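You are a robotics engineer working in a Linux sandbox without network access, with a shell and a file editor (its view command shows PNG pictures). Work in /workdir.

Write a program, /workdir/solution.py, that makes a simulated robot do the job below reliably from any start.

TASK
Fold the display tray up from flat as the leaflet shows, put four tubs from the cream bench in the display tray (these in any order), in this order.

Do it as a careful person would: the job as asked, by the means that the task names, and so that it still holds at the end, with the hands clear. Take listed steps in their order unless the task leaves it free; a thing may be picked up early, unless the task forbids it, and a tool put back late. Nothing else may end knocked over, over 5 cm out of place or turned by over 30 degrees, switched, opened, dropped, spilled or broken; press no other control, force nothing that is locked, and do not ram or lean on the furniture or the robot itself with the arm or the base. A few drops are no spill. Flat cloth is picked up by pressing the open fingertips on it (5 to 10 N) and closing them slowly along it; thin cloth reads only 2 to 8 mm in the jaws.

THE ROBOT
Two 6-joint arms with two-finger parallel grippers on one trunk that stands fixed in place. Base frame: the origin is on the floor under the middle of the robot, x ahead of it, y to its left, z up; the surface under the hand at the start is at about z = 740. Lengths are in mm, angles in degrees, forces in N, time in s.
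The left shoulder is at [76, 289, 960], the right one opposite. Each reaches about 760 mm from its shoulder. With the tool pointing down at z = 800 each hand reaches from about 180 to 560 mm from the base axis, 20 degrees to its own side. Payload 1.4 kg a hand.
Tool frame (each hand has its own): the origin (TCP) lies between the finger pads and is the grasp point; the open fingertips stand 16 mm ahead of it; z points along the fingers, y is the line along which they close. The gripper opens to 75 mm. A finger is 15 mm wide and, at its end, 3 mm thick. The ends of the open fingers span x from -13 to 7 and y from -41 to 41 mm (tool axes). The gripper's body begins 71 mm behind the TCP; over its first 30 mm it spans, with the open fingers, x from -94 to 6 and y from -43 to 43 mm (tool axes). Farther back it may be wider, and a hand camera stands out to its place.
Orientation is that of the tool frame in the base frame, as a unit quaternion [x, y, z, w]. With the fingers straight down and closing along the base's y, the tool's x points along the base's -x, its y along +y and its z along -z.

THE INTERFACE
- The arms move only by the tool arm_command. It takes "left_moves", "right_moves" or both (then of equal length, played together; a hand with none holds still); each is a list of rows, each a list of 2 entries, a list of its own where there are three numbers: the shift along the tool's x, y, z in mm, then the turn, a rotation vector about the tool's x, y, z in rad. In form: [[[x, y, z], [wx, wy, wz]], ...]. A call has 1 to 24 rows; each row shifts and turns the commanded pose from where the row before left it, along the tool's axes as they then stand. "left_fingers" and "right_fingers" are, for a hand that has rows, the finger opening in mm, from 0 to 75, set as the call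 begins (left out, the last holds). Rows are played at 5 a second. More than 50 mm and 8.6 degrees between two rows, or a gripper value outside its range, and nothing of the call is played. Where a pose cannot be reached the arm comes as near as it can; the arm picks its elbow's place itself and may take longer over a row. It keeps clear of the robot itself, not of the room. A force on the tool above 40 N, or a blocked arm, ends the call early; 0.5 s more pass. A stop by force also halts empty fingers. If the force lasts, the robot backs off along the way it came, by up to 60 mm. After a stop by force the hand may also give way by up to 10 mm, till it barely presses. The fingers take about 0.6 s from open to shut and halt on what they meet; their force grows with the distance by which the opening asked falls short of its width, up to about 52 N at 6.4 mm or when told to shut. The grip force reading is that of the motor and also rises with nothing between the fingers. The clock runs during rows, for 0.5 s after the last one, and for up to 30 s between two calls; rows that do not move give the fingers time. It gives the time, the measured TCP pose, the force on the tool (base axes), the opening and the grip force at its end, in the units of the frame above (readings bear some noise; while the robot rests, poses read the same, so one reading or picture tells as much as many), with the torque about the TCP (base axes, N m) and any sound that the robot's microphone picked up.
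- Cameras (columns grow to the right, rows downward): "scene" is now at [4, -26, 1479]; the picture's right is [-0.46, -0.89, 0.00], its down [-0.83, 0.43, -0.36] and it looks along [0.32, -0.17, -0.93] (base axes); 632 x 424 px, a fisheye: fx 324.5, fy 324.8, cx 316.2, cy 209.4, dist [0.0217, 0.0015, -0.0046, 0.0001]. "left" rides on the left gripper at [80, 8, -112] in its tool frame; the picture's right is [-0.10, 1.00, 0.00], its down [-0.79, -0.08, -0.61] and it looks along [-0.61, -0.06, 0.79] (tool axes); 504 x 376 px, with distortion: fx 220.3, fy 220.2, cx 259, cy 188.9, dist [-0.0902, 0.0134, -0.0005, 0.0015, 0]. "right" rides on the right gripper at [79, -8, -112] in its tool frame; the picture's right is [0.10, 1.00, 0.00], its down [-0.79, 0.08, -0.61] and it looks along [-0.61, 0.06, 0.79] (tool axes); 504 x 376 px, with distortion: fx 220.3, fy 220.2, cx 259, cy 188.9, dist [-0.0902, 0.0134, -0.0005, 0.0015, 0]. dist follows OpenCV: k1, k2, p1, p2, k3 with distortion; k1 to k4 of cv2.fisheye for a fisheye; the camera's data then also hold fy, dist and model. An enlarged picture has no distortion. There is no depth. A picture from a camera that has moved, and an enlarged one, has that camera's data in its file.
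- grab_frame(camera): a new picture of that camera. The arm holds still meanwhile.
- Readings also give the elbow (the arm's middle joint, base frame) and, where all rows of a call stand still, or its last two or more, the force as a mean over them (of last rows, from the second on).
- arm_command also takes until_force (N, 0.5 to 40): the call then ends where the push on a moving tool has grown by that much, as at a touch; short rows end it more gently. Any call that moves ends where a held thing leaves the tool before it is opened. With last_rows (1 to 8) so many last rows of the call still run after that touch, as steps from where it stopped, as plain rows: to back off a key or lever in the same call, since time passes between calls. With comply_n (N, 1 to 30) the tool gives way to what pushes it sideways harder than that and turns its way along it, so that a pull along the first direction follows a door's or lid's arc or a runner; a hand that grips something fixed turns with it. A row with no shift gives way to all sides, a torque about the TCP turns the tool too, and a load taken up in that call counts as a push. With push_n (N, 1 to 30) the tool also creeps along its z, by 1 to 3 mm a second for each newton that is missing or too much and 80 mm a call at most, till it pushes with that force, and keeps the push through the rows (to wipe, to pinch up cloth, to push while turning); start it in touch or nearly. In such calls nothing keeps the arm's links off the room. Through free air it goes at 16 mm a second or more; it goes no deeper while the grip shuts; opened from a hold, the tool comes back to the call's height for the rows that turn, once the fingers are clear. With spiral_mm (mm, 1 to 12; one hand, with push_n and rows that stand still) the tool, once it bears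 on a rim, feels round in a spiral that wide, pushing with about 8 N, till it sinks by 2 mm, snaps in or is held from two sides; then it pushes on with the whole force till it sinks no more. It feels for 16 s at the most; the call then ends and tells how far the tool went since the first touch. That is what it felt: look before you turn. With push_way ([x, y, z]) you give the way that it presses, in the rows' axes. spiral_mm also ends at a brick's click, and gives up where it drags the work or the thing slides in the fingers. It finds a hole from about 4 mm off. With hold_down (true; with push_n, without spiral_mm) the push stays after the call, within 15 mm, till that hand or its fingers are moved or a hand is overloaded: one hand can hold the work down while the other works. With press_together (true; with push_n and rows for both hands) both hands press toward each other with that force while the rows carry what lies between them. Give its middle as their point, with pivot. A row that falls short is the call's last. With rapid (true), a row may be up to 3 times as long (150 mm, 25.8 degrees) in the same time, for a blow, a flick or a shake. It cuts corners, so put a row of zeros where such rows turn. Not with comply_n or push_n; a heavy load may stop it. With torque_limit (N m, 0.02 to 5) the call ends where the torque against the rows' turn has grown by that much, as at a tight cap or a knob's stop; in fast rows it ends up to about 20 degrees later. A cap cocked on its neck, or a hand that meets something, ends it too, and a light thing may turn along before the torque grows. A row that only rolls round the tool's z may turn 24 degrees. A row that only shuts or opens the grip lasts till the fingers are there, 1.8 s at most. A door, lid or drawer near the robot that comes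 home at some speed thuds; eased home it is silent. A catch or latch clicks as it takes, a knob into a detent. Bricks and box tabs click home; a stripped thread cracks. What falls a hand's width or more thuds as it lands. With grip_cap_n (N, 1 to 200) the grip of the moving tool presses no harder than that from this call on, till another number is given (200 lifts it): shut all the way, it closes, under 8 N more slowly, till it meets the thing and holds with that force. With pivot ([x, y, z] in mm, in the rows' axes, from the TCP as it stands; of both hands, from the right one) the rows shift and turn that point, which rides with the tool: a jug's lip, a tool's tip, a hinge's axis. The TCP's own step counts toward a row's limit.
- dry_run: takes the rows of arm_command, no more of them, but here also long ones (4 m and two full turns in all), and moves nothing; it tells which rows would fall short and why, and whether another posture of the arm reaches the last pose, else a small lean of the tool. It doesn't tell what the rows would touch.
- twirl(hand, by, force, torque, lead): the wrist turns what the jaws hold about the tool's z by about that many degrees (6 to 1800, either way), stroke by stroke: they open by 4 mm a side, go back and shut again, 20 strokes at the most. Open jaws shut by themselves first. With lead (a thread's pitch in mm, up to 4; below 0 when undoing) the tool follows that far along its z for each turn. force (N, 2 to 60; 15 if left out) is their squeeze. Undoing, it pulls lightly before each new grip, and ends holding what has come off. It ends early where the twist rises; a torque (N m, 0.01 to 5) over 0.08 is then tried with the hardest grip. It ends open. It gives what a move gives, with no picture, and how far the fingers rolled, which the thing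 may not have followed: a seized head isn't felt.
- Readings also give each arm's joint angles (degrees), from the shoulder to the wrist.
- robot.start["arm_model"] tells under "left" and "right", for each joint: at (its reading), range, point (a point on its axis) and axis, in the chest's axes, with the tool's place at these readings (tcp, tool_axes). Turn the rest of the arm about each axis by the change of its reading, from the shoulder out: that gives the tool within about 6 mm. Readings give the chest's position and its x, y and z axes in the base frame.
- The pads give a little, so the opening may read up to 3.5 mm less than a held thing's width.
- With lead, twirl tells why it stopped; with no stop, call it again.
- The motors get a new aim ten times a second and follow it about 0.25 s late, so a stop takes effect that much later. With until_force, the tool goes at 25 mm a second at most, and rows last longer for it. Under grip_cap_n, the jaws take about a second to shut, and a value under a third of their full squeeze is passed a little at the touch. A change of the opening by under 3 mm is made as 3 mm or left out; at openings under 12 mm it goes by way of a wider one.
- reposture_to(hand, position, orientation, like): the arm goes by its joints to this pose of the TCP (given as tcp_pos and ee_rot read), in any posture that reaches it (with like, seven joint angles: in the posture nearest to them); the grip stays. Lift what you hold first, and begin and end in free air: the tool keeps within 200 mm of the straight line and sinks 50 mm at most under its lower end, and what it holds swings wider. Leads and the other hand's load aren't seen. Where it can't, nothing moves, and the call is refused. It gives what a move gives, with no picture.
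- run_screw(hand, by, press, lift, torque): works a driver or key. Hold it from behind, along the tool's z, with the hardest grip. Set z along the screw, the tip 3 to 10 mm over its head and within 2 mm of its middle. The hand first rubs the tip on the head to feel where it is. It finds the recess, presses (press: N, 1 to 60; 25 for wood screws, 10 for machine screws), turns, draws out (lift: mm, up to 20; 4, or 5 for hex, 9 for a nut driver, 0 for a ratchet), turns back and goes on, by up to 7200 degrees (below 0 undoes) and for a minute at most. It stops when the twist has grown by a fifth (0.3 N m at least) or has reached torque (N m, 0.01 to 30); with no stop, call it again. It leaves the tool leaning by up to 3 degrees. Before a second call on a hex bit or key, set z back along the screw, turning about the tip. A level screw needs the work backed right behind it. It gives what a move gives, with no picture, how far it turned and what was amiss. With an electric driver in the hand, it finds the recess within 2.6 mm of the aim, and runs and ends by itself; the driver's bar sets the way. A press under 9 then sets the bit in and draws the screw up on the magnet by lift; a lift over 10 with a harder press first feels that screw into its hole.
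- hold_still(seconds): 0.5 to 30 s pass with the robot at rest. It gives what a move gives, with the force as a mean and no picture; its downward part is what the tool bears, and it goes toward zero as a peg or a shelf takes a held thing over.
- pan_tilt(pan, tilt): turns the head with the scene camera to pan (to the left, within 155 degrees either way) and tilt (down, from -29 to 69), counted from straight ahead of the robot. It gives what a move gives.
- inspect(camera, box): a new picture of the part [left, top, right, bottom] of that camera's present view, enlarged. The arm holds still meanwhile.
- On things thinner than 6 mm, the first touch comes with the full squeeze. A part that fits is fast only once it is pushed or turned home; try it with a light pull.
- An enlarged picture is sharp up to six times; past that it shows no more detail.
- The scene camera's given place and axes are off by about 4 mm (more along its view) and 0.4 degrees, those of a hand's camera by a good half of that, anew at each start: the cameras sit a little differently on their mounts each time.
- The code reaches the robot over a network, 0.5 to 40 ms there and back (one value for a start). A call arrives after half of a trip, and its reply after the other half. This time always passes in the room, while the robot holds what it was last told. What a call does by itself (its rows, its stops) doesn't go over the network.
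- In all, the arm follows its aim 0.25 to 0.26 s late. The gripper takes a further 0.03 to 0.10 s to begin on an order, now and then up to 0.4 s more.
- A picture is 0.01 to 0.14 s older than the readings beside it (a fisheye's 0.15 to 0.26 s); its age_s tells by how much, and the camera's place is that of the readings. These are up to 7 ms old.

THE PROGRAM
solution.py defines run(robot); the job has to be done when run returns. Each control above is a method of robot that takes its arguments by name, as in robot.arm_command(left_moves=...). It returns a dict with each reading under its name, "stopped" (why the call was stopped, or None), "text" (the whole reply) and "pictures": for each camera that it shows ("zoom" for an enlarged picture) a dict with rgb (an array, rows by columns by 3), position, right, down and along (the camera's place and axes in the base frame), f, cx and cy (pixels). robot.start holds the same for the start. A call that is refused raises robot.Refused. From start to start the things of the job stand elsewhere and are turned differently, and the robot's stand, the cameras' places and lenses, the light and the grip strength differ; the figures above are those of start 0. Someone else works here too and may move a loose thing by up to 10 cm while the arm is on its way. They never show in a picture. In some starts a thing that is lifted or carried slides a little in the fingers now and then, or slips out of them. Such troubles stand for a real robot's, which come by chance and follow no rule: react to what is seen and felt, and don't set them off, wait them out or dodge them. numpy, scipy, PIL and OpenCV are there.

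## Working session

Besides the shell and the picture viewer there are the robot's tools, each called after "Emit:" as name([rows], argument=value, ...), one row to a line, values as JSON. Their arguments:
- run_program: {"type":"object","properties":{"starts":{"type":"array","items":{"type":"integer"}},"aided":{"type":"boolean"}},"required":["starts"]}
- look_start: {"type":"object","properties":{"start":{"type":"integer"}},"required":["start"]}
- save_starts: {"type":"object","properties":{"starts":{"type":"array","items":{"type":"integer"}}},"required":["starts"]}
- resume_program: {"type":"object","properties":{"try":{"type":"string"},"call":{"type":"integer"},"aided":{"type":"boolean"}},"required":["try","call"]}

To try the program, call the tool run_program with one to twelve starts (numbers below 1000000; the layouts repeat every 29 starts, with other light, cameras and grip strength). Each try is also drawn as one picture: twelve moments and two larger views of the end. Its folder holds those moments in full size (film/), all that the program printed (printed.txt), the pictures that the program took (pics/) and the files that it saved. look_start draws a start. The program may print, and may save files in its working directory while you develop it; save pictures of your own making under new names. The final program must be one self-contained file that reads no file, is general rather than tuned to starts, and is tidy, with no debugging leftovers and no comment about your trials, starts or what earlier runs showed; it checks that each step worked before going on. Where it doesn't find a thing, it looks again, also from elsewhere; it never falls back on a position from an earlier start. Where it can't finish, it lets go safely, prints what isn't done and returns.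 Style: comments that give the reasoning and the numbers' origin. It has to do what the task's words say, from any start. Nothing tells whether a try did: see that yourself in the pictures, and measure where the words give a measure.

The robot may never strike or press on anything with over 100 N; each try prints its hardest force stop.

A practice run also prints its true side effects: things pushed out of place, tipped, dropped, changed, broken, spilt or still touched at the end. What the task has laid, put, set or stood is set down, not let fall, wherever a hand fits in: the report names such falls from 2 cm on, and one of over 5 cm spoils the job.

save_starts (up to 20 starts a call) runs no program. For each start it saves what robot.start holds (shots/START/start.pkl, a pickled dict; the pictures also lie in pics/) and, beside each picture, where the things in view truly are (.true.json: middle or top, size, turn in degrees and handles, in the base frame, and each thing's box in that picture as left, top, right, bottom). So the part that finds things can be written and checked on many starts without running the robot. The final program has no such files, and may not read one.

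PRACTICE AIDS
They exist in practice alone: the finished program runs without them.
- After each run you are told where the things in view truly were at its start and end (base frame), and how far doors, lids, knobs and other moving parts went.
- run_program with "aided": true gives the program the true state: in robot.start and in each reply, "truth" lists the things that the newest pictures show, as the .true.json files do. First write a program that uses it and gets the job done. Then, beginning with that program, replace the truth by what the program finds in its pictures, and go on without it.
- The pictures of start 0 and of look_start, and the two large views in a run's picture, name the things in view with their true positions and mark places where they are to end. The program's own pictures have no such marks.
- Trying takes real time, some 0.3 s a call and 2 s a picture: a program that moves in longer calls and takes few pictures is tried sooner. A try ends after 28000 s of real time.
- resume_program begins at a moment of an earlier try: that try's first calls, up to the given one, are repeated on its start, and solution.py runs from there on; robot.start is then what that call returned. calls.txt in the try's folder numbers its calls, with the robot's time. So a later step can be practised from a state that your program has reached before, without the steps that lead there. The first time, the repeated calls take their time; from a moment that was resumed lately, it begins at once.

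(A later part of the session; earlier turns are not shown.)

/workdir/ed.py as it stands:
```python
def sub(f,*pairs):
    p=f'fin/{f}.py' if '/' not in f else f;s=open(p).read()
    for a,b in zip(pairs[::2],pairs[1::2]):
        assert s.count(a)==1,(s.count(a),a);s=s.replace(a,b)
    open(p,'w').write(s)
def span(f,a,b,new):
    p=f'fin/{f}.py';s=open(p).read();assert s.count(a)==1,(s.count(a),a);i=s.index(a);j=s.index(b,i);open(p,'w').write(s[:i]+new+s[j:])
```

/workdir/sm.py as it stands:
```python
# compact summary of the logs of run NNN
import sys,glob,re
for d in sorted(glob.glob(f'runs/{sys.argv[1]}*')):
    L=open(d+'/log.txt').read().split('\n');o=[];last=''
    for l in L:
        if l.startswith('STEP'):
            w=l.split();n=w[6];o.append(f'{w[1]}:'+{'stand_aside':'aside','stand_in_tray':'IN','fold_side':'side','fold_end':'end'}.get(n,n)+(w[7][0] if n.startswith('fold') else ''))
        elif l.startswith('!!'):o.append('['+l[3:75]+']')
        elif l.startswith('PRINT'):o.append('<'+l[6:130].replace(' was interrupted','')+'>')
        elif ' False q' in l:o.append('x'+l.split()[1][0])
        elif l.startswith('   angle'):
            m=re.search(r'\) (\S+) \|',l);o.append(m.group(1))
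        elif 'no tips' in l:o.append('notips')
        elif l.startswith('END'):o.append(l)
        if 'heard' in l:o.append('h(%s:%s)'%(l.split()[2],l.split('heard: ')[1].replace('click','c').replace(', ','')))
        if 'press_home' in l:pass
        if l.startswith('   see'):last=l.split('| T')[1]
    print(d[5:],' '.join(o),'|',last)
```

Emit:
run_program(starts=[0,1,2,4,5,17], aided=true)

```text
start 0: the program ran to its end; ended at 678 s after 450 calls; force stops 1, the hardest at 43 N; side effects: none; picture: runs/051_start0/film.png
truly, at the start (base frame, mm): display tray middle [445.0, -40.0, 741.0], turned -149.0 degrees; tub middle [370.0, 202.0, 780.0], turned -117.0 degrees; display tray inside top [447.0, -44.0, 743.0], turned -149.0 degrees; tub middle [463.0, 236.0, 780.0], turned -112.0 degrees; tub middle [455.0, -337.0, 780.0], turned -94.0 degrees; tub middle [354.0, -423.0, 780.0], turned -101.0 degrees; display tray front wall middle [391.0, 50.0, 741.0], turned to 0.0 degrees (shut 90.0, open 0.0); display tray right front ear middle [288.0, -14.0, 741.0], turned to 0.0 degrees (shut 90.0, open 0.0); display tray right inner wall middle [302.0, -126.0, 741.0], turned to 0.0 degrees (shut 90.0, open 0.0); display tray right wall top middle [326.0, -112.0, 741.0], turned to 0.0 degrees (shut 90.0, open 0.0); display tray left front ear middle [496.0, 112.0, 741.0], turned to 0.0 degrees (shut 90.0, open 0.0); display tray right outer wall middle [349.0, -98.0, 741.0], turned to 0.0 degrees (shut 90.0, open 0.0); display tray right back ear middle [395.0, -192.0, 741.0], turned to 0.0 degrees (shut 90.0, open 0.0); display tray left outer wall middle [542.0, 17.0, 741.0], turned to 0.0 degrees (shut 90.0, open 0.0); display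 tray left wall top middle [565.0, 32.0, 741.0], turned to 0.0 degrees (shut 90.0, open 0.0); display tray back wall middle [500.0, -131.0, 741.0], turned to 0.0 degrees (shut 90.0, open 0.0)
truly, at the end (base frame, mm): display tray middle [438.0, 9.0, 741.0], turned -89.0 degrees; tub middle [369.0, 363.0, 780.0], turned -89.0 degrees; display tray inside top [442.0, 9.0, 743.0], turned -89.0 degrees; tub middle [477.0, 364.0, 780.0], turned -94.0 degrees; tub middle [455.0, -337.0, 780.0], turned -94.0 degrees; tub middle [354.0, -423.0, 780.0], turned -101.0 degrees; display tray left wall top middle [437.0, 129.0, 782.0], turned to 27.7 degrees (shut 90.0, open 0.0); display tray left inner wall middle [437.0, 110.0, 798.0], turned to 68.0 degrees (shut 90.0, open 0.0); display tray left front ear middle [392.0, 95.0, 765.0], turned to 87.1 degrees (shut 90.0, open 0.0); display tray left outer wall middle [437.0, 113.0, 760.0], turned to 50.3 degrees (shut 90.0, open 0.0); display tray right front ear middle [394.0, -77.0, 765.0], turned to 89.6 degrees (shut 90.0, open 0.0); display tray right wall top middle [439.0, -76.0, 790.0], turned to 89.2 degrees (shut 90.0, open 0.0)
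truly, parts that move: display tray front wall turns from 90 (shut) to 0 (open) degrees: 0 at the start, -0.1 to 161.2 on the way, 89.2 at the end; display tray right front ear turns from 90 (shut) to 0 (open) degrees: 0 at the start, -78.8 to 160.1 on the way, 89.6 at the end; display tray right inner wall turns from 90 (shut) to 0 (open) degrees: 0 at the start, 0 to 109.9 on the way, 89.9 at the end; display tray right wall top turns from 90 (shut) to 0 (open) degrees: 0 at the start, 0 to 98.4 on the way, 89.2 at the end; display tray left front ear turns from 90 (shut) to 0 (open) degrees: 0 at the start, -78.8 to 164.6 on the way, 87.1 at the end; display tray right outer wall turns from 90 (shut) to 0 (open) degrees: 0 at the start, 0 to 90 on the way, 89.4 at the end; display tray right back ear turns from 90 (shut) to 0 (open) degrees: 0 at the start, -78.6 to 160.1 on the way, 89.6 at the end; display tray left outer wall turns from 90 (shut) to 0 (open) degrees: 0 at the start, 0 to 90.6 on the way, 50.3 at the end
fold_end was interrupted: stopped in row 2 (left hand): the force on the tool passed its limit at 43 N (the readings are from after the stop); the commanded pose is now the measured one
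Stopped, because fold_end did not succeed. Not done: end wall 2, 4 of the tubs.

start 1: the program ran to its end; ended at 581 s after 384 calls; force stops 0; side effects: none; picture: runs/051_start1/film.png
truly, at the start (base frame, mm): display tray middle [510.0, -41.0, 741.0], turned 78.0 degrees; tub middle [366.0, -252.0, 780.0], turned -104.0 degrees; display tray inside top [506.0, -40.0, 743.0], turned 78.0 degrees; tub middle [367.0, 217.0, 780.0], turned -61.0 degrees; tub middle [390.0, -377.0, 780.0], turned -113.0 degrees; tub middle [543.0, 278.0, 780.0], turned -114.0 degrees; display tray left back ear middle [383.0, -138.0, 741.0], turned to 0.0 degrees (shut 90.0, open 0.0); display tray right back ear middle [433.0, 99.0, 741.0], turned to 0.0 degrees (shut 90.0, open 0.0); display tray back wall middle [407.0, -19.0, 741.0], turned to 0.0 degrees (shut 90.0, open 0.0); display tray left inner wall middle [476.0, -204.0, 741.0], turned to 0.0 degrees (shut 90.0, open 0.0); display tray left wall top middle [482.0, -178.0, 741.0], turned to 0.0 degrees (shut 90.0, open 0.0); display tray left outer wall middle [487.0, -151.0, 741.0], turned to 0.0 degrees (shut 90.0, open 0.0); display tray right outer wall middle [533.0, 69.0, 741.0], turned to 0.0 degrees (shut 90.0, open 0.0); display tray right wall top middle [539.0, 96.0, 741.0], turned to 0.0 degrees (shut 90.0, open 0.0); display tray right inner wall middle [544.0, 123.0, 741.0], turned to 0.0 degrees (shut 90.0, open 0.0); display tray left front ear middle [588.0, -181.0, 741.0], turned to 0.0 degrees (shut 90.0, open 0.0)
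truly, at the end (base frame, mm): display tray middle [438.0, -1.0, 741.0], turned 91.0 degrees; tub middle [470.0, -39.0, 783.0], turned -121.0 degrees; display tray inside top [434.0, -1.0, 743.0], turned 91.0 degrees; tub middle [399.0, 37.0, 783.0], turned -53.0 degrees; tub middle [471.0, 42.0, 783.0], turned -132.0 degrees; tub middle [399.0, -38.0, 783.0], turned -91.0 degrees; display tray left back ear middle [394.0, -86.0, 765.0], turned to 89.7 degrees (shut 90.0, open 0.0); display tray left wall top middle [439.0, -86.0, 790.0], turned to 83.9 degrees (shut 90.0, open 0.0); display tray right back ear middle [392.0, 84.0, 765.0], turned to 89.7 degrees (shut 90.0, open 0.0); display tray left outer wall middle [439.0, -89.0, 766.0], turned to 89.4 degrees (shut 90.0, open 0.0); display tray left inner wall middle [439.0, -82.0, 767.0], turned to 95.2 degrees (shut 90.0, open 0.0); display tray right wall top middle [437.0, 85.0, 790.0], turned to 86.1 degrees (shut 90.0, open 0.0)
truly, parts that move: display tray left back ear turns from 90 (shut) to 0 (open) degrees: 0 at the start, -78.7 to 159.5 on the way, 89.7 at the end; display tray right back ear turns from 90 (shut) to 0 (open) degrees: 0 at the start, -78.7 to 165.8 on the way, 89.7 at the end; display tray back wall turns from 90 (shut) to 0 (open) degrees: 0 at the start, -0.1 to 161.1 on the way, 89.3 at the end; display tray left inner wall turns from 90 (shut) to 0 (open) degrees: 0 at the start, 0 to 109 on the way, 95.2 at the end; display tray left wall top turns from 90 (shut) to 0 (open) degrees: 0 at the start, -0.6 to 98.2 on the way, 83.9 at the end; display tray left outer wall turns from 90 (shut) to 0 (open) degrees: 0 at the start, 0 to 90.5 on the way, 89.4 at the end; display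 tray right outer wall turns from 90 (shut) to 0 (open) degrees: 0 at the start, 0 to 90.5 on the way, 89.4 at the end; display tray right wall top turns from 90 (shut) to 0 (open) degrees: 0 at the start, -0.7 to 98.7 on the way, 86.1 at the end
stand_in_tray was interrupted: no hand can carry that tub
Done: the tray is folded and locked, and the four tubs stand in it.

start 2: the program ran to its end; ended at 433 s after 288 calls; force stops 1, the hardest at 41 N; side effects: none; picture: runs/051_start2/film.png
truly, at the start (base frame, mm): display tray middle [519.0, 25.0, 741.0], turned 46.0 degrees; tub middle [547.0, -310.0, 780.0], turned -74.0 degrees; display tray inside top [517.0, 27.0, 743.0], turned 46.0 degrees; tub middle [434.0, 243.0, 780.0], turned -61.0 degrees; tub middle [401.0, -247.0, 780.0], turned -74.0 degrees; tub middle [461.0, 346.0, 780.0], turned -104.0 degrees; display tray left inner wall middle [404.0, -96.0, 741.0], turned to 0.0 degrees (shut 90.0, open 0.0); display tray left wall top middle [423.0, -76.0, 741.0], turned to 0.0 degrees (shut 90.0, open 0.0); display tray left back ear middle [360.0, 9.0, 741.0], turned to 0.0 degrees (shut 90.0, open 0.0); display tray back wall middle [443.0, 98.0, 741.0], turned to 0.0 degrees (shut 90.0, open 0.0); display tray left outer wall middle [442.0, -57.0, 741.0], turned to 0.0 degrees (shut 90.0, open 0.0); display tray left front ear middle [511.0, -135.0, 741.0], turned to 0.0 degrees (shut 90.0, open 0.0); display tray right back ear middle [528.0, 185.0, 741.0], turned to 0.0 degrees (shut 90.0, open 0.0); display tray front wall middle [596.0, -48.0, 741.0], turned to 0.0 degrees (shut 90.0, open 0.0); display tray right outer wall middle [597.0, 106.0, 741.0],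 turned to 0.0 degrees (shut 90.0, open 0.0); display tray right wall top middle [616.0, 126.0, 741.0], turned to 0.0 degrees (shut 90.0, open 0.0)
truly, at the end (base frame, mm): display tray middle [85.0, -359.0, 19.0], turned 136.0 degrees; tub middle [402.0, -357.0, 780.0], turned -92.0 degrees; display tray inside top [82.0, -362.0, 21.0], turned 136.0 degrees; tub middle [500.0, -354.0, 780.0], turned -31.0 degrees; tub middle [364.0, 363.0, 780.0], turned -41.0 degrees; tub middle [461.0, 346.0, 780.0], turned -104.0 degrees
truly, parts that move: display tray left inner wall turns from 90 (shut) to 0 (open) degrees: 0 at the start, 0 to 21.7 on the way, 9 at the end; display tray left wall top turns from 90 (shut) to 0 (open) degrees: 0 at the start, 0 to 97.3 on the way, 44.4 at the end; display tray left back ear turns from 90 (shut) to 0 (open) degrees: 0 at the start, -78.8 to 158.4 on the way, 80.4 at the end; display tray back wall turns from 90 (shut) to 0 (open) degrees: 0 at the start, -0.1 to 161.2 on the way, 88.3 at the end; display tray left outer wall turns from 90 (shut) to 0 (open) degrees: 0 at the start, 0 to 89.3 on the way, 22 at the end; display tray left front ear turns from 90 (shut) to 0 (open) degrees: 0 at the start, -78 to 159.1 on the way, 81 at the end; display tray right back ear turns from 90 (shut) to 0 (open) degrees: 0 at the start, -78.8 to 163.3 on the way, 81.1 at the end; display tray front wall turns from 90 (shut) to 0 (open) degrees: 0 at the start, -0.1 to 160.9 on the way, 81.6 at the end
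fold_end was interrupted: stopped in row 2 (right hand): the force on the tool passed its limit at 41 N (the readings are from after the stop); the commanded pose is now the measured one
Stopped, because the right hand cannot get to [ 330. -330. 1080.]. Not done: end wall 1, end wall 2, 4 of the tubs.

start 4: the program ran to its end; ended at 615 s after 411 calls; force stops 0; side effects: none; picture: runs/051_start4/film.png
truly, at the start (base frame, mm): display tray middle [524.0, -1.0, 741.0], turned 63.0 degrees; tub middle [351.0, -205.0, 780.0], turned -122.0 degrees; display tray inside top [520.0, 1.0, 743.0], turned 63.0 degrees; tub middle [575.0, -259.0, 780.0], turned -98.0 degrees; tub middle [582.0, 268.0, 780.0], turned -64.0 degrees; tub middle [389.0, 256.0, 780.0], turned -117.0 degrees; display tray back wall middle [430.0, 48.0, 741.0], turned to 0.0 degrees (shut 90.0, open 0.0); display tray right back ear middle [487.0, 155.0, 741.0], turned to 0.0 degrees (shut 90.0, open 0.0); display tray left back ear middle [375.0, -61.0, 741.0], turned to 0.0 degrees (shut 90.0, open 0.0); display tray right outer wall middle [575.0, 99.0, 741.0], turned to 0.0 degrees (shut 90.0, open 0.0); display tray right wall top middle [588.0, 124.0, 741.0], turned to 0.0 degrees (shut 90.0, open 0.0); display tray left outer wall middle [472.0, -101.0, 741.0], turned to 0.0 degrees (shut 90.0, open 0.0); display tray right inner wall middle [600.0, 148.0, 741.0], turned to 0.0 degrees (shut 90.0, open 0.0); display tray left wall top middle [460.0, -125.0, 741.0], turned to 0.0 degrees (shut 90.0, open 0.0); display tray left inner wall middle [447.0, -149.0, 741.0], turned to 0.0 degrees (shut 90.0, open 0.0); display tray front wall middle [618.0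, -49.0, 741.0], turned to 0.0 degrees (shut 90.0, open 0.0)
truly, at the end (base frame, mm): display tray middle [431.0, 2.0, 741.0], turned -91.0 degrees; tub middle [395.0, -34.0, 783.0], turned -94.0 degrees; display tray inside top [435.0, 2.0, 743.0], turned -91.0 degrees; tub middle [462.0, 40.0, 783.0], turned -115.0 degrees; tub middle [460.0, -31.0, 783.0], turned -160.0 degrees; tub middle [395.0, 34.0, 783.0], turned -105.0 degrees; display tray left front ear middle [387.0, 87.0, 765.0], turned to 89.7 degrees (shut 90.0, open 0.0); display tray left wall top middle [432.0, 87.0, 790.0], turned to 86.9 degrees (shut 90.0, open 0.0); display tray left outer wall middle [432.0, 90.0, 766.0], turned to 89.4 degrees (shut 90.0, open 0.0); display tray right front ear middle [385.0, -83.0, 765.0], turned to 89.7 degrees (shut 90.0, open 0.0); display tray left inner wall middle [432.0, 83.0, 766.0], turned to 92.2 degrees (shut 90.0, open 0.0); display tray right wall top middle [430.0, -84.0, 789.0], turned to 93.3 degrees (shut 90.0, open 0.0)
truly, parts that move: display tray back wall turns from 90 (shut) to 0 (open) degrees: 0 at the start, -0.1 to 161.1 on the way, 89.4 at the end; display tray right back ear turns from 90 (shut) to 0 (open) degrees: 0 at the start, -78.6 to 167.9 on the way, 89.6 at the end; display tray left back ear turns from 90 (shut) to 0 (open) degrees: 0 at the start, -78.6 to 162.2 on the way, 89.7 at the end; display tray right outer wall turns from 90 (shut) to 0 (open) degrees: 0 at the start, 0 to 90.5 on the way, 89.4 at the end; display tray right wall top turns from 90 (shut) to 0 (open) degrees: 0 at the start, -1.6 to 98.7 on the way, 93.3 at the end; display tray left outer wall turns from 90 (shut) to 0 (open) degrees: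 0 at the start, -0.1 to 90.5 on the way, 89.4 at the end; display tray right inner wall turns from 90 (shut) to 0 (open) degrees: 0 at the start, -1.2 to 109.1 on the way, 85.9 at the end; display tray left wall top turns from 90 (shut) to 0 (open) degrees: 0 at the start, 0 to 97.7 on the way, 86.9 at the end
stand_in_tray was interrupted: no hand can carry that tub
Done: the tray is folded and locked, and the four tubs stand in it.

start 5: the program ran to its end; ended at 649 s after 436 calls; force stops 1, the hardest at 45 N; side effects: none; picture: runs/051_start5/film.png
truly, at the start (base frame, mm): display tray middle [507.0, -121.0, 741.0], turned 35.0 degrees; tub middle [538.0, 133.0, 780.0], turned -118.0 degrees; display tray inside top [504.0, -118.0, 743.0], turned 35.0 degrees; tub middle [652.0, 157.0, 780.0], turned -66.0 degrees; tub middle [528.0, -379.0, 780.0], turned -60.0 degrees; tub middle [403.0, -378.0, 780.0], turned -79.0 degrees; display tray left front ear middle [468.0, -277.0, 741.0], turned to 0.0 degrees (shut 90.0, open 0.0); display tray left inner wall middle [371.0, -218.0, 741.0], turned to 0.0 degrees (shut 90.0, open 0.0); display tray left wall top middle [393.0, -202.0, 741.0], turned to 0.0 degrees (shut 90.0, open 0.0)
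truly, at the end (base frame, mm): display tray middle [461.0, 31.0, 741.0], turned 90.0 degrees; tub middle [411.0, -392.0, 780.0], turned -70.0 degrees; display tray inside top [457.0, 31.0, 743.0], turned 90.0 degrees; tub middle [504.0, -420.0, 780.0], turned -26.0 degrees; tub middle [476.0, 369.0, 780.0], turned -90.0 degrees; tub middle [368.0, 358.0, 780.0], turned -41.0 degrees; display tray right wall top middle [461.0, 154.0, 779.0], turned to 28.7 degrees (shut 90.0, open 0.0); display tray right inner wall middle [461.0, 136.0, 797.0], turned to 67.3 degrees (shut 90.0, open 0.0); display tray right back ear middle [415.0, 118.0, 765.0], turned to 86.0 degrees (shut 90.0, open 0.0); display tray right outer wall middle [461.0, 136.0, 759.0], turned to 45.3 degrees (shut 90.0, open 0.0)
truly, parts that move: display tray left front ear turns from 90 (shut) to 0 (open) degrees: 0 at the start, -78.4 to 159.2 on the way, 89.6 at the end; display tray left inner wall turns from 90 (shut) to 0 (open) degrees: 0 at the start, 0 to 109.2 on the way, 92.4 at the end; display tray left wall top turns from 90 (shut) to 0 (open) degrees: 0 at the start, 0 to 98.4 on the way, 86.7 at the end; display tray left outer wall turns from 90 (shut) to 0 (open) degrees: 0 at the start, 0 to 90.5 on the way, 89.4 at the end; display tray left back ear turns from 90 (shut) to 0 (open) degrees: 0 at the start, -78.5 to 159.8 on the way, 89.6 at the end; display tray front wall turns from 90 (shut) to 0 (open) degrees: 0 at the start, -0.1 to 161.1 on the way, 88.7 at the end; display tray back wall turns from 90 (shut) to 0 (open) degrees: 0 at the start, -0.1 to 161.1 on the way, 88.5 at the end; display tray right outer wall turns from 90 (shut) to 0 (open) degrees: 0 at the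 start, 0 to 90.5 on the way, 45.3 at the end
fold_end was interrupted: stopped in row 2 (left hand): the force on the tool passed its limit at 45 N (the readings are from after the stop); the commanded pose is now the measured one
swivel was interrupted: the left hand cannot get to [552. 138. 874.]
swivel was interrupted: the left hand cannot get to [552. 139. 874.]
Stopped, because swivel did not succeed. Not done: end wall 2, 4 of the tubs.

start 17: the program ran to its end; ended at 368 s after 254 calls; force stops 6, the hardest at 47 N; side effects: none; picture: runs/051_start17/film.png
truly, at the start (base frame, mm): display tray middle [516.0, 101.0, 741.0], turned 123.0 degrees; tub middle [523.0, -199.0, 780.0], turned -52.0 degrees; display tray inside top [512.0, 99.0, 743.0], turned 123.0 degrees; tub middle [625.0, -159.0, 780.0], turned -12.0 degrees; tub middle [301.0, 40.0, 780.0], turned -56.0 degrees; tub middle [362.0, 317.0, 780.0], turned -43.0 degrees; display tray right inner wall middle [425.0, 241.0, 741.0], turned to 0.0 degrees (shut 90.0, open 0.0); display tray right back ear middle [362.0, 146.0, 741.0], turned to 0.0 degrees (shut 90.0, open 0.0); display tray right wall top middle [439.0, 218.0, 741.0], turned to 0.0 degrees (shut 90.0, open 0.0); display tray right outer wall middle [454.0, 195.0, 741.0], turned to 0.0 degrees (shut 90.0, open 0.0); display tray right front ear middle [537.0, 260.0, 741.0], turned to 0.0 degrees (shut 90.0, open 0.0); display tray back wall middle [427.0, 43.0, 741.0], turned to 0.0 degrees (shut 90.0, open 0.0); display tray front wall middle [604.0, 159.0, 741.0], turned to 0.0 degrees (shut 90.0, open 0.0); display tray left outer wall middle [577.0, 7.0, 741.0], turned to 0.0 degrees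 (shut 90.0, open 0.0); display tray left back ear middle [495.0, -58.0, 741.0], turned to 0.0 degrees (shut 90.0, open 0.0); display tray left wall top middle [592.0, -16.0, 741.0], turned to 0.0 degrees (shut 90.0, open 0.0)
truly, at the end (base frame, mm): display tray middle [493.0, 15.0, 741.0], turned -179.0 degrees; tub middle [621.0, -335.0, 780.0], turned -68.0 degrees; display tray inside top [493.0, 11.0, 743.0], turned -179.0 degrees; tub middle [365.0, 386.0, 780.0], turned -30.0 degrees; tub middle [640.0, -237.0, 780.0], turned -20.0 degrees; tub middle [247.0, 219.0, 780.0], turned -31.0 degrees; display tray right front ear middle [370.0, 118.0, 742.0], turned to 0.4 degrees (shut 90.0, open 0.0); display tray right back ear middle [380.0, -92.0, 762.0], turned to -37.8 degrees (shut 90.0, open 0.0)
truly, parts that move: display tray right inner wall turns from 90 (shut) to 0 (open) degrees: 0 at the start, 0 to 0 on the way, -0 at the end; display tray right back ear turns from 90 (shut) to 0 (open) degrees: 0 at the start, -78.5 to 0.3 on the way, -37.8 at the end; display tray right wall top turns from 90 (shut) to 0 (open) degrees: 0 at the start, 0 to 0 on the way, -0 at the end; display tray right outer wall turns from 90 (shut) to 0 (open) degrees: 0 at the start, 0 to 0.2 on the way, 0.1 at the end; display tray right front ear turns from 90 (shut) to 0 (open) degrees: 0 at the start, 0 to 0.5 on the way, 0.4 at the end; display tray back wall turns from 90 (shut) to 0 (open) degrees: 0 at the start, -0.1 to 161.1 on the way, 85.2 at the end; display tray front wall turns from 90 (shut) to 0 (open) degrees: 0 at the start, -0.1 to 0.1 on the way, 0.1 at the end; display tray left outer wall turns from 90 (shut) to 0 (open) degrees: 0 at the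 start, 0 to 0.1 on the way, 0 at the end
fold_side was interrupted: stopped in row 3 (right hand): the force on the tool passed its limit at 45 N (the readings are from after the stop); the commanded pose is now the measured one
fold_side was interrupted: stopped in row 11 (right hand): the force on the tool passed its limit at 43 N (the readings are from after the stop); the commanded pose is now the measured one
fold_side was interrupted: stopped in row 11 (right hand): the force on the tool passed its limit at 40 N (the readings are from after the stop); the commanded pose is now the measured one
fold_side was interrupted: stopped in row 11 (right hand): the force on the tool passed its limit at 40 N (the readings are from after the stop); the commanded pose is now the measured one
fold_side was interrupted: stopped in row 11 (right hand): the force on the tool passed its limit at 47 N (the readings are from after the stop); the commanded pose is now the measured one
fold_side was interrupted: stopped in row 11 (right hand): the force on the tool passed its limit at 40 N (the readings are from after the stop); the commanded pose is now the measured one
Stopped, because fold_side did not succeed. Not done: long wall 1 and its ears, long wall 2 and its ears, end wall 1, end wall 2, 4 of the tubs.
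```

```bash
cd /workdir; python3 sm.py 051
```

```text
051_start0 5:calibrate 38:aside 51:aside 64:drag 73:drag 82:sider 84 88 80 124:sidel 84 88 78 166:swivel 177:endr h(tuck:cc) 216:endl [sweep_down stopped in row 2 (left hand): the force on the tool passed it] <fold_end: stopped in row 2 (left hand): the force on the tool passed its limit at 43 N (the readings are fro> 248:endl [sweep_down stopped in row 2 (left hand): the held thing left the tool; t] 283:endl 316:endl 349:endl 382:endl 415:endl 448:endl <Stopped, because fold_end did not succeed. Not done: end wall 2, 4 of the tubs.> END t 678 real 1029 |  (438,9,741|-89) lfe=87 liw=68 low=50 lwt=28 rfe=90 rwt=89
051_start1 5:calibrate 38:aside 51:aside 64:aside 77:drag xs 87:drag 96:sider 84 86 81 139:sidel 84 89 78 189:swivel 200:endr h(tuck:cc) 240:endl 288:endl h(press_home:cc) 321:IN <stand_in_tray: no hand can carry that tub> 327:IN 341:IN 356:IN 370:IN 384:None <Done: the tray is folded and locked, and the four tubs stand in it.> END t 580 real 902 |  (438,-1,741|-89) lbe=90 liw=95 low=89 lwt=84 rbe=90 rwt=86
051_start17 5:calibrate 38:aside 51:aside 64:aside 77:aside 93:drag xs 103:drag 112:drag 121:sider 84 [fold_ear stopped in row 3 (right hand): the force on the tool passed its] <fold_side: stopped in row 3 (right hand): the force on the tool passed its limit at 45 N (the readings are f> 154:sider [fold_ear stopped in row 11 (right hand): the force on the tool passed it] <fold_side: stopped in row 11 (right hand): the force on the tool passed its limit at 43 N (the readings are > 171:sider [fold_ear stopped in row 11 (right hand): the force on the tool passed it] <fold_side: stopped in row 11 (right hand): the force on the tool passed its limit at 40 N (the readings are > 188:sider [fold_ear stopped in row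 11 (right hand): the force on the tool passed it] <fold_side: stopped in row 11 (right hand): the force on the tool passed its limit at 40 N (the readings are > 205:aside 218:sider [fold_ear stopped in row 11 (right hand): the force on the tool passed it] <fold_side: stopped in row 11 (right hand): the force on the tool passed its limit at 47 N (the readings are > 235:sider [fold_ear stopped in row 11 (right hand): the force on the tool passed it] <fold_side: stopped in row 11 (right hand): the force on the tool passed its limit at 40 N (the readings are > 252:sider <Stopped, because fold_side did not succeed. Not done: long wall 1 and its ears, long wall 2 and its ears, end wall 1, end wa> END t 368 real 523 |  (493,15,741|1) rbe=-38
051_start2 5:calibrate 38:aside 51:aside 64:aside 77:drag xs 87:drag 96:drag 105:drag 114:sider 84 86 80 165:sidel 84 88 78 216:swivel 227:endr [sweep_down stopped in row 2 (right hand): the force on the tool passed i] <fold_end: stopped in row 2 (right hand): the force on the tool passed its limit at 41 N (the readings are fr> 259:endr xr xs xs xs xs h(back_off:thud) <Stopped, because the right hand cannot get to [ 330. -330. 1080.]. Not done: end wall 1, end wall 2, 4 of the tubs.> END t 433 real 628 |  (172,-404,915|77 tilt 32) bw=88 fw=82 lbe=80 lfe=81 liw=9 low=22 lwt=44 rbe=81 rfe=83
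051_start4 5:calibrate 38:aside 51:aside 64:aside 77:aside 90:drag xs 100:drag 109:sider 84 86 82 151:sidel 85 90 80 194:swivel 205:endr 245:endr h(tuck:cc) 277:endl 317:endl h(tuck:cc) 349:IN <stand_in_tray: no hand can carry that tub> 355:IN 369:IN 383:IN 397:IN 411:None <Done: the tray is folded and locked, and the four tubs stand in it.> END t 615 real 950 |  (431,2,741|89) lfe=90 liw=92 low=89 lwt=87 rwt=93
051_start5 5:calibrate 38:aside 54:aside 67:aside 80:aside 93:drag 102:drag 111:sider 86 90 80 154:sidel 83 88 78 196:swivel 207:endr h(tuck:cc) 247:endl [sweep_down stopped in row 2 (left hand): the force on the tool passed it] <fold_end: stopped in row 2 (left hand): the force on the tool passed its limit at 45 N (the readings are fro> 287:endl [roll_hooked_end stopped in row 2 (left hand): the held thing left the to] 322:endl 355:endl 388:swivel 399:aside 412:swivel 423:swivel <swivel: the left hand cannot get to [552. 138. 874.]> 429:swivel <swivel: the left hand cannot get to [552. 139. 874.]> 434:swivel <Stopped, because swivel did not succeed. Not done: end wall 2, 4 of the tubs.> END t 649 real 987 |  (461,31,741|-90) rbe=86 riw=67 row=45 rwt=29
```

```bash
cd /workdir; for s in 0 1 2 4 5; do echo == $s; grep -E "raise_end|roll_over|sweep_down  . .* w [1-9]|tuck .* w (9|[1-8]\.|1[0-9]|2)|SNAP|press_home .* \[8.* [45][0-9]\.|roll_hooked" runs/051_start$s/log.txt | grep -v "raise_end   . \[ *[12][089]" | cut -c1-140 | head -$([ $s = 0 ] && echo 32 || echo 26); done
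```

```text
== 0
 197   314 raise_end   r [90.  -1.6 86.9] L [26 -1] e [ 3.6 -1.4 -1.2] F [ 3 -4  1] w 0.0 40.0
 198   317 roll_over   r [76.4  0.3 32.2] L [0 0] e [-5.6  0.   2.6] F [ 2 -3  6] w 44.3 1.3
 199   318 sweep_down  r [80.9  0.4 21.2] L [0 0] e [-8.7  1.  -0.4] F [-3  1  3] w 35.4 1.3
 200   319 sweep_down  r [82.5  0.8 16.3] L [0 0] e [-12.1   1.8   1.8] F [-4 -1  6] w 26.7 1.9
 201   321 tuck        r [83.8  0.  18.7] L [1 0] e [-0.6  0.1  1.7] F [0 0 1] w 8.8 29.8
 202   322 tuck        r [84.   0.2 18.9] L [1 0] e [-0.4  0.3  1.9] F [-3  6  1] w 9.1 12.0
 203   324 tuck        r [84.7 -0.4 14.3] L [0 0] e [-2.1 -0.9  7. ] F [ 0  2 15] w 9.4 13.4 heard: click, click
 204   325 tuck        r [84.7 -0.3 16.4] L [0 0] e [0.  0.1 2.1] F [-3  6  3] w 9.2 12.8
 208   329 press_home  r [81.7 -1.3 80.3] L [0 0] e [-1.3 -1.2  0.3] F [-2  3 -1] w 0.0 40.2
 209   330 press_home  r [81.2 -0.1 59.8] L [0 0] e [-1.7  0.  -0.2] F [0 0 1] w 0.0 39.9
 210   332 press_home  r [82.2 -0.4 52.4] L [0 0] e [-3.4 -1.2  9.1] F [-1  1 18] w 0.0 40.1
 236   371 raise_end   l [88.4 -2.5 88.4] L [25  3] e [ 2.1 -2.3  0.3] F [ 4 -6  0] w 0.0 39.4
 237   374 roll_over   l [79.4 -4.  46. ] L [0 3] e [-2.8 -3.4 16.3] F [-1  1 29] w 44.1 0.0
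 238   375 sweep_down  l [85.2 -5.3 41.4] L [-2  2] e [-5.  -3.8 19.9] F [-1  1 34] w 34.8 4.2
 239   376 sweep_down  l [85.7 -1.9 50.1] L [-1  3] e [0. 0. 0.] F [ 2  0 13] w 27.0 6.0
   SNAP 0 !!sweep_down (435,-3,741|-90) bw=88 lbe=89 lfe=89 liw=11 low=77 lwt=95 rfe=90 riw=90 row=89 rwt=89
 257   402 roll_hooked_end l [90.4 -2.9 43.6] L [40  2] e [ 0.5 -2.8 -0.9] F [0 0 1] w 75.0 0.1
 258   404 roll_hooked_end l [57.9  0.9 65.1] L [41  3] e [ 5.5  2.2 -3.8] F [3 4 2] w 75.0 0.1
 259   405 roll_hooked_end l [64.1  0.3 59.1] L [41  3] e [ 5.9  1.4 -5.4] F [ 2 -1  3] w 62.1 0.4
 260   406 roll_hooked_end l [83.1 -0.2 47.7] L [37  3] e [ 18.9   0.5 -11.8] F [12  3  8] w 52.5 30.3
 261   407 roll_hooked_end l [85.5  0.  46.2] L [38  3] e [16.4  0.8 -9.1] F [11  0  9] w 51.9 49.3
 262   409 roll_hooked_end l [62.8  0.4 39.7] L [3 3] e [ 5.5 -0.5  0.2] F [ 4 -4  0] w 51.7 48.3
 263   411 sweep_down  l [76.9  1.4 29.3] L [1 3] e [-12.5   2.5   7.5] F [-1 -4 15] w 38.7 40.5
 264   412 sweep_down  l [87.6  1.4 14.2] L [-1  3] e [0. 0. 0.] F [-1  1  0] w 27.0 0.5
   SNAP 1 !!sweep_down (434,-2,741|-90) bw=89 lbe=90 lfe=90 liw=118 low=90 lwt=50 rfe=90 riw=90 row=89 rwt=89
 266   414 sweep_down  l [90.3  1.  14.3] L [-2  3] e [-4.9  2.1 -0.3] F [-1 -2  0] w 27.2 1.4
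 267   416 tuck        l [85.3  1.5 15.3] L [0 3] e [ 0.8  1.4 -1.8] F [-2  3  0] w 8.5 27.9
 268   417 tuck        l [85.3  1.5 15.3] L [0 3] e [ 0.8  1.4 -1.8] F [-2  2 -1] w 8.5 28.3
 269   418 tuck        l [87.2  0.9 12.1] L [0 3] e [-0.9  1.6  8. ] F [-1  2 18] w 8.5 28.5
 270   420 tuck        l [89.2 -1.1  9.5] L [-1  2] e [-1.8  0.7 13.5] F [-2 -1 27] w 8.5 28.4
 271   421 tuck        l [87.1  0.5 13.7] L [0 3] e [-2.   1.5  4.2] F [ 0 -2  4] w 8.6 28.2
 274   424 press_home  l [82.8 -3.2 79.6] L [0 2] e [-0.2 -3.  -0.4] F [-3  6  0] w 59.9 0.1
== 1
 220   345 raise_end   r [90.9  0.5 88.8] L [26  0] e [4.4 0.7 0.6] F [ 3 -5  1] w 0.0 40.9
 221   348 roll_over   r [76.2  0.2 32.3] L [1 0] e [-6.6  0.9  3. ] F [0 0 6] w 43.6 0.5
 222   349 sweep_down  r [80.8  0.5 21.9] L [0 0] e [-9.3  1.8  0.6] F [ 0 -5  4] w 33.8 0.9
 223   350 sweep_down  r [83.9  0.1 16.7] L [0 0] e [-11.3   1.8   2.6] F [-1 -6  5] w 26.2 1.5
 224   352 tuck        r [82.5  0.4 19.1] L [1 0] e [-1.7  0.3  2.3] F [-2  5  4] w 12.2 26.1
 225   353 tuck        r [83.6  0.3 19. ] L [1 0] e [-0.7  0.2  2.2] F [0 3 2] w 9.8 9.0
 226   354 tuck        r [84.8 -0.8 13.7] L [0 0] e [-1.9  1.   6.1] F [ 2  2 12] w 10.0 10.7
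 227   356 tuck        r [86.2 -1.9  4.6] L [-1  0] e [-4.9  1.8  5.2] F [ 2 -1 11] w 9.2 9.7 heard: click, click
 228   357 tuck        r [86.2 -0.1  6.5] L [0 0] e [-0.1  1.7  2. ] F [-3  5  3] w 9.2 9.5
 232   362 press_home  r [82.7 -1.6 79.9] L [0 0] e [-0.3 -1.6 -0.2] F [-1  0 -2] w 0.0 40.9
 233   363 press_home  r [82.8 -0.7 60.9] L [0 0] e [-0.2 -0.7  0.9] F [0 0 2] w 0.0 40.3
 234   364 press_home  r [84.1 -0.1 50.5] L [0 0] e [-2.8  1.2  7.2] F [ 2 -3 16] w 0.0 40.9
 268   414 raise_end   l [92.  -1.  86.8] L [26  2] e [ 5.5 -0.7 -1.3] F [ 3 -4  1] w 0.0 40.9
 269   417 roll_over   l [77.9  1.4 33.4] L [0 3] e [-4.5  1.9  3.8] F [0 1 6] w 44.5 0.3
 270   418 sweep_down  l [82.8  2.  23.2] L [-1  3] e [-7.2  2.8  1.6] F [-3  1  4] w 35.2 0.5
 271   419 sweep_down  l [84.1  2.  17.6] L [-1  3] e [-10.8   3.2   3.2] F [-3 -1  5] w 24.3 1.7
 272   421 tuck        l [83.1  1.3 19.5] L [0 3] e [-1.2  1.4  2.5] F [ 2 -1  1] w 12.3 23.3
 273   422 tuck        l [83.6  1.1 19.5] L [0 3] e [-0.8  1.2  2.5] F [0 6 3] w 11.8 9.3
 274   424 tuck        l [85.   0.7 15.4] L [0 3] e [-1.7  1.3  7.3] F [ 3  2 13] w 12.2 10.4
 275   425 tuck        l [85.9  0.4  5.6] L [-1  3] e [-4.5  1.7  5.7] F [ 2 -3 11] w 11.8 9.0
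 276   426 tuck        l [86.2  1.9  6.7] L [0 3] e [0.2 1.4 1. ] F [ 4 -8  0] w 10.0 7.8
 282   433 press_home  l [84.3 -0.3 52.8] L [0 2] e [-2.1 -0.1  9.4] F [ 2 -1 17] w 0.0 36.0
 297   457 roll_hooked_end l [89.6 -1.8 45.8] L [40  2] e [ 2.3 -1.7 -0.9] F [ 2 -2  1] w 75.0 0.0
 298   459 roll_hooked_end l [59.2  1.8 64.9] L [40  2] e [ 6.3  3.3 -3.8] F [ 4 -7 -1] w 75.0 0.8
 299   460 roll_hooked_end l [64.9  1.5 58.6] L [40  2] e [ 6.1  2.9 -5.7] F [ 3 -2  4] w 62.1 0.4
 300   461 roll_hooked_end l [69.6  1.7 55.4] L [40  2] e [ 5.9  3.1 -4.6] F [ 3 -1  3] w 49.4 1.0
== 2
 247   383 raise_end   r [88.6 -1.6 85.7] L [26  1] e [ 2.3 -1.3 -2.5] F [ 3 -5  0] w 0.0 43.7
 248   386 roll_over   r [77.9 -3.2 43.8] L [0 1] e [-4.6 -2.3 14.3] F [-1  4 28] w 43.7 0.8
 249   387 sweep_down  r [83.5 -4.6 38.9] L [-1  0] e [-6.5 -3.1 17.2] F [ 0  0 31] w 35.1 8.7
 250   388 sweep_down  r [84.7 -0.9 47.1] L [-1  1] e [0. 0. 0.] F [-1  2 16] w 27.8 7.5
   SNAP 0 !!sweep_down (443,-5,741|-89) bw=86 fw=86 lbe=88 lfe=88 liw=22 low=79 lwt=89 rbe=82 rfe=84
 271   415 press_home  r [115.2  -1.1  63.8] L [-8  1] e [30.  -1.4  2.5] F [8 3 8] w 2.2 57.0
== 4
 225   349 raise_end   r [90.2 -4.8 85.9] L [25  1] e [ 3.7 -4.5 -2.2] F [ 2 -6  1] w 0.0 44.2
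 226   352 roll_over   r [77.7 -3.3 30.9] L [0 2] e [-4.6 -3.   1.2] F [ 1 -2  6] w 44.5 0.7
 227   353 sweep_down  r [82.5 -2.5 22.7] L [0 2] e [-7.3 -1.5  1. ] F [-3  1  5] w 34.6 1.4
 228   354 sweep_down  r [84.3 -2.  17.7] L [0 2] e [-10.4  -0.7   3.2] F [-5  0  7] w 25.8 1.3
 229   356 tuck        r [81.4 -2.7 18.7] L [1 2] e [-2.8 -2.5  1.7] F [ 2 -2  4] w 17.9 26.8
 230   357 tuck        r [81.8 -2.4 18.6] L [1 2] e [-2.4 -2.2  1.6] F [ 4 -7  2] w 18.2 12.9
 231   358 tuck        r [81.7 -3.9 16.2] L [0 1] e [-2.8 -3.3  8.8] F [ 3 -3 20] w 18.2 13.5
 232   359 tuck        r [83.4 -6.3 13.1] L [0 1] e [-4.5 -5.1 13.8] F [ 1  2 30] w 18.2 14.2
 233   361 tuck        r [80.8 -4.1 17.3] L [1 3] e [-2.2  2.1  4.1] F [1 6 8] w 18.2 12.5
 237   365 press_home  r [81.4 -2.8 78.9] L [0 1] e [-1.6 -2.7 -1. ] F [0 0 0] w 0.0 42.6
 238   366 press_home  r [82.3 -3.9 58.9] L [0 1] e [-0.7 -3.8 -1. ] F [-1  0  3] w 0.0 41.9
 239   368 press_home  r [83.2 -3.8 51.5] L [0 1] e [-2.7 -3.8  7.9] F [-2  4 20] w 0.0 42.4
 254   391 roll_hooked_end r [91.3 -3.9 41.9] L [40  1] e [ 0.7 -3.8 -2. ] F [ 0 -1  2] w 74.5 0.1
 255   393 roll_hooked_end r [59.1 -0.6 65. ] L [41  1] e [ 6.4  0.7 -3.8] F [ 5 -1  2] w 74.9 0.5
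 256   394 roll_hooked_end r [64.7 -1.1 59.3] L [41  1] e [ 6.3  0.1 -5.2] F [2 0 3] w 61.9 0.6
 257   395 roll_hooked_end r [70.2 -0.9 55.6] L [40  2] e [ 6.5  0.2 -4.5] F [2 0 2] w 49.0 0.6
 258   396 roll_hooked_end r [75.2 -0.8 52.4] L [41  2] e [ 6.5  0.2 -3.4] F [2 0 2] w 36.1 0.6
 259   399 roll_hooked_end r [68.8 -1.2 40. ] L [1 2] e [10.9 -2.1  0.5] F [ 6 -4  3] w 36.5 1.7
 260   400 sweep_down  r [84.7 -2.5 21.8] L [-1  1] e [-5.3 -1.8  0. ] F [-1 -1  3] w 33.4 1.2
 261   401 sweep_down  r [86.2 -1.9 15.7] L [-1  2] e [-8.7 -0.8  1.1] F [-5  0  6] w 26.6 1.9
 262   404 tuck        r [83.9 -2.7 17.1] L [0 1] e [-0.6 -2.7  0.1] F [ 3 -3  1] w 10.3 18.2
 263   405 tuck        r [84.7 -2.7 16.9] L [0 1] e [ 0.1 -2.7 -0.1] F [ 2 -2 -1] w 9.1 11.6
 264   406 tuck        r [86.3 -3.5 13. ] L [-1  1] e [-0.7 -3.3  7.1] F [ 2 -3 18] w 9.1 12.4 heard: click, click
 265   407 tuck        r [85.7 -2.7 15.1] L [0 2] e [-0.5  0.7  2. ] F [-2  7  4] w 9.1 12.8
 269   412 press_home  r [81.9 -3.6 78.5] L [0 1] e [-1.2 -3.5 -1.4] F [ 2 -3 -1] w 0.0 44.9
 270   413 press_home  r [81.7 -3.9 59. ] L [0 1] e [-1.4 -3.7 -0.9] F [1 0 2] w 0.0 44.7
== 5
 227   353 raise_end   r [88.4 -3.9 86.9] L [26  0] e [ 2.3 -3.8 -1.2] F [1 1 2] w 0.0 42.5
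 228   356 roll_over   r [75.3 -1.7 31.1] L [1 0] e [-6.5 -0.9  1.2] F [ 2 -5  6] w 44.5 1.1
 229   357 sweep_down  r [81.1 -2.  22.2] L [0 0] e [-8.6 -0.6  0.3] F [-2 -2  5] w 33.8 0.7
 230   358 sweep_down  r [83.1 -2.9 15.4] L [0 0] e [-11.7  -1.2   0.6] F [ 0 -4  5] w 25.9 2.1
 231   360 tuck        r [83.1 -3.1 17.8] L [1 0] e [-1.2 -3.2  0.8] F [-1  6  1] w 10.7 16.4
 232   362 tuck        r [84.  -2.9 17.6] L [0 0] e [-0.4 -3.   0.7] F [-2  5  2] w 9.8 8.8
 233   363 tuck        r [84.8 -4.3 12.9] L [0 0] e [-0.7 -2.4  6.3] F [ 3 -1 14] w 10.0 10.1
 234   364 tuck        r [86.1 -4.6  4.5] L [-1  0] e [-1.9 -0.7  5.9] F [ 3 -2 14] w 9.3 11.6 heard: click, click
 235   365 tuck        r [84.7 -4.1  6.6] L [0 1] e [-1.4  0.3  2.3] F [-2  6  4] w 9.2 10.7
 241   372 press_home  r [83.3 -4.5 51.4] L [0 0] e [-1.7 -3.1  7.6] F [ 2 -3 16] w 0.0 39.5
 275   422 raise_end   l [90.2 -3.8 88.9] L [25  2] e [ 4.  -3.6  0.8] F [ 3 -6  0] w 0.0 40.8
 276   425 roll_over   l [79.8 -4.7 45.7] L [0 2] e [-2.  -4.1 15.9] F [-1  3 28] w 44.5 0.4
 277   426 sweep_down  l [86.6 -5.5 40.7] L [-1  1] e [-3.4 -4.  18.9] F [-1  1 32] w 35.5 6.0
 278   427 sweep_down  l [87.1 -2.1 48.5] L [-1  2] e [0. 0. 0.] F [ 2 -1 13] w 26.8 7.4
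   SNAP 0 !!sweep_down (434,-5,741|-88) fw=88 lbe=90 liw=92 low=89 lwt=87 rbe=89 rfe=89 riw=24 row=78 rwt=88
 296   452 roll_hooked_end l [89.5 -3.  44.6] L [40  1] e [ 0.7 -2.9 -0.7] F [ 0 -5  1] w 74.8 0.1
 297   455 roll_hooked_end l [58.4  0.1 64.8] L [42  2] e [ 6.1  1.1 -4.3] F [6 2 2] w 75.0 0.4
 298   456 roll_hooked_end l [64.2  0.2 59.7] L [41  2] e [ 6.2  1.2 -5.1] F [1 1 2] w 62.2 0.7
 299   457 roll_hooked_end l [83.2 -0.2 47.7] L [37  2] e [ 19.6   0.2 -11.6] F [11 -2  6] w 51.4 34.5
 300   458 roll_hooked_end l [87.4  0.1 43.7] L [37  2] e [ 18.6   0.4 -11.2] F [ 9 -3  7] w 42.1 27.2
!! roll_hooked_end stopped in row 2 (left hand): the held thing left the tool; the commanded pose is now the measured one ['stopped in row 2
 301   459 roll_hooked_end l [72.8 -0.4 49. ] L [34  2] e [0. 0. 0.] F [1 1 0] w 33.8 0.8
   SNAP 1 !!roll_hooked_end (433,-6,741|-88) fw=88 lbe=90 liw=92 low=89 lwt=87 rbe=90 rfe=90 riw=65 row=89 rwt=30
 303   461 roll_hooked_end l [66.5 -0.4 38.6] L [2 2] e [ 8.9 -1.4 -0.7] F [ 6 -6  0] w 37.0 2.3
 304   463 sweep_down  l [88.1 -4.1 21.1] L [-2  1] e [-2.2 -3.2 -0.6] F [-1 -1  4] w 34.2 0.6
 305   464 sweep_down  l [94.9 -1.2 12.5] L [-3  2] e [-0.6 -0.1 -2.1] F [ 1 -6  2] w 25.8 0.7
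```

```bash
cd /workdir && python3 - <<'EOF'
import cv2,numpy as np
I=[cv2.imread(f'runs/051_start{s}/mont0.png')[:300] for s in(0,2,5,17)]
cv2.imwrite('m.png',np.vstack([np.hstack([i[:,:600] for i in I[:2]]),np.hstack([i[:,:600] for i in I[2:]])]))
EOF
```

```text
(no output)
```

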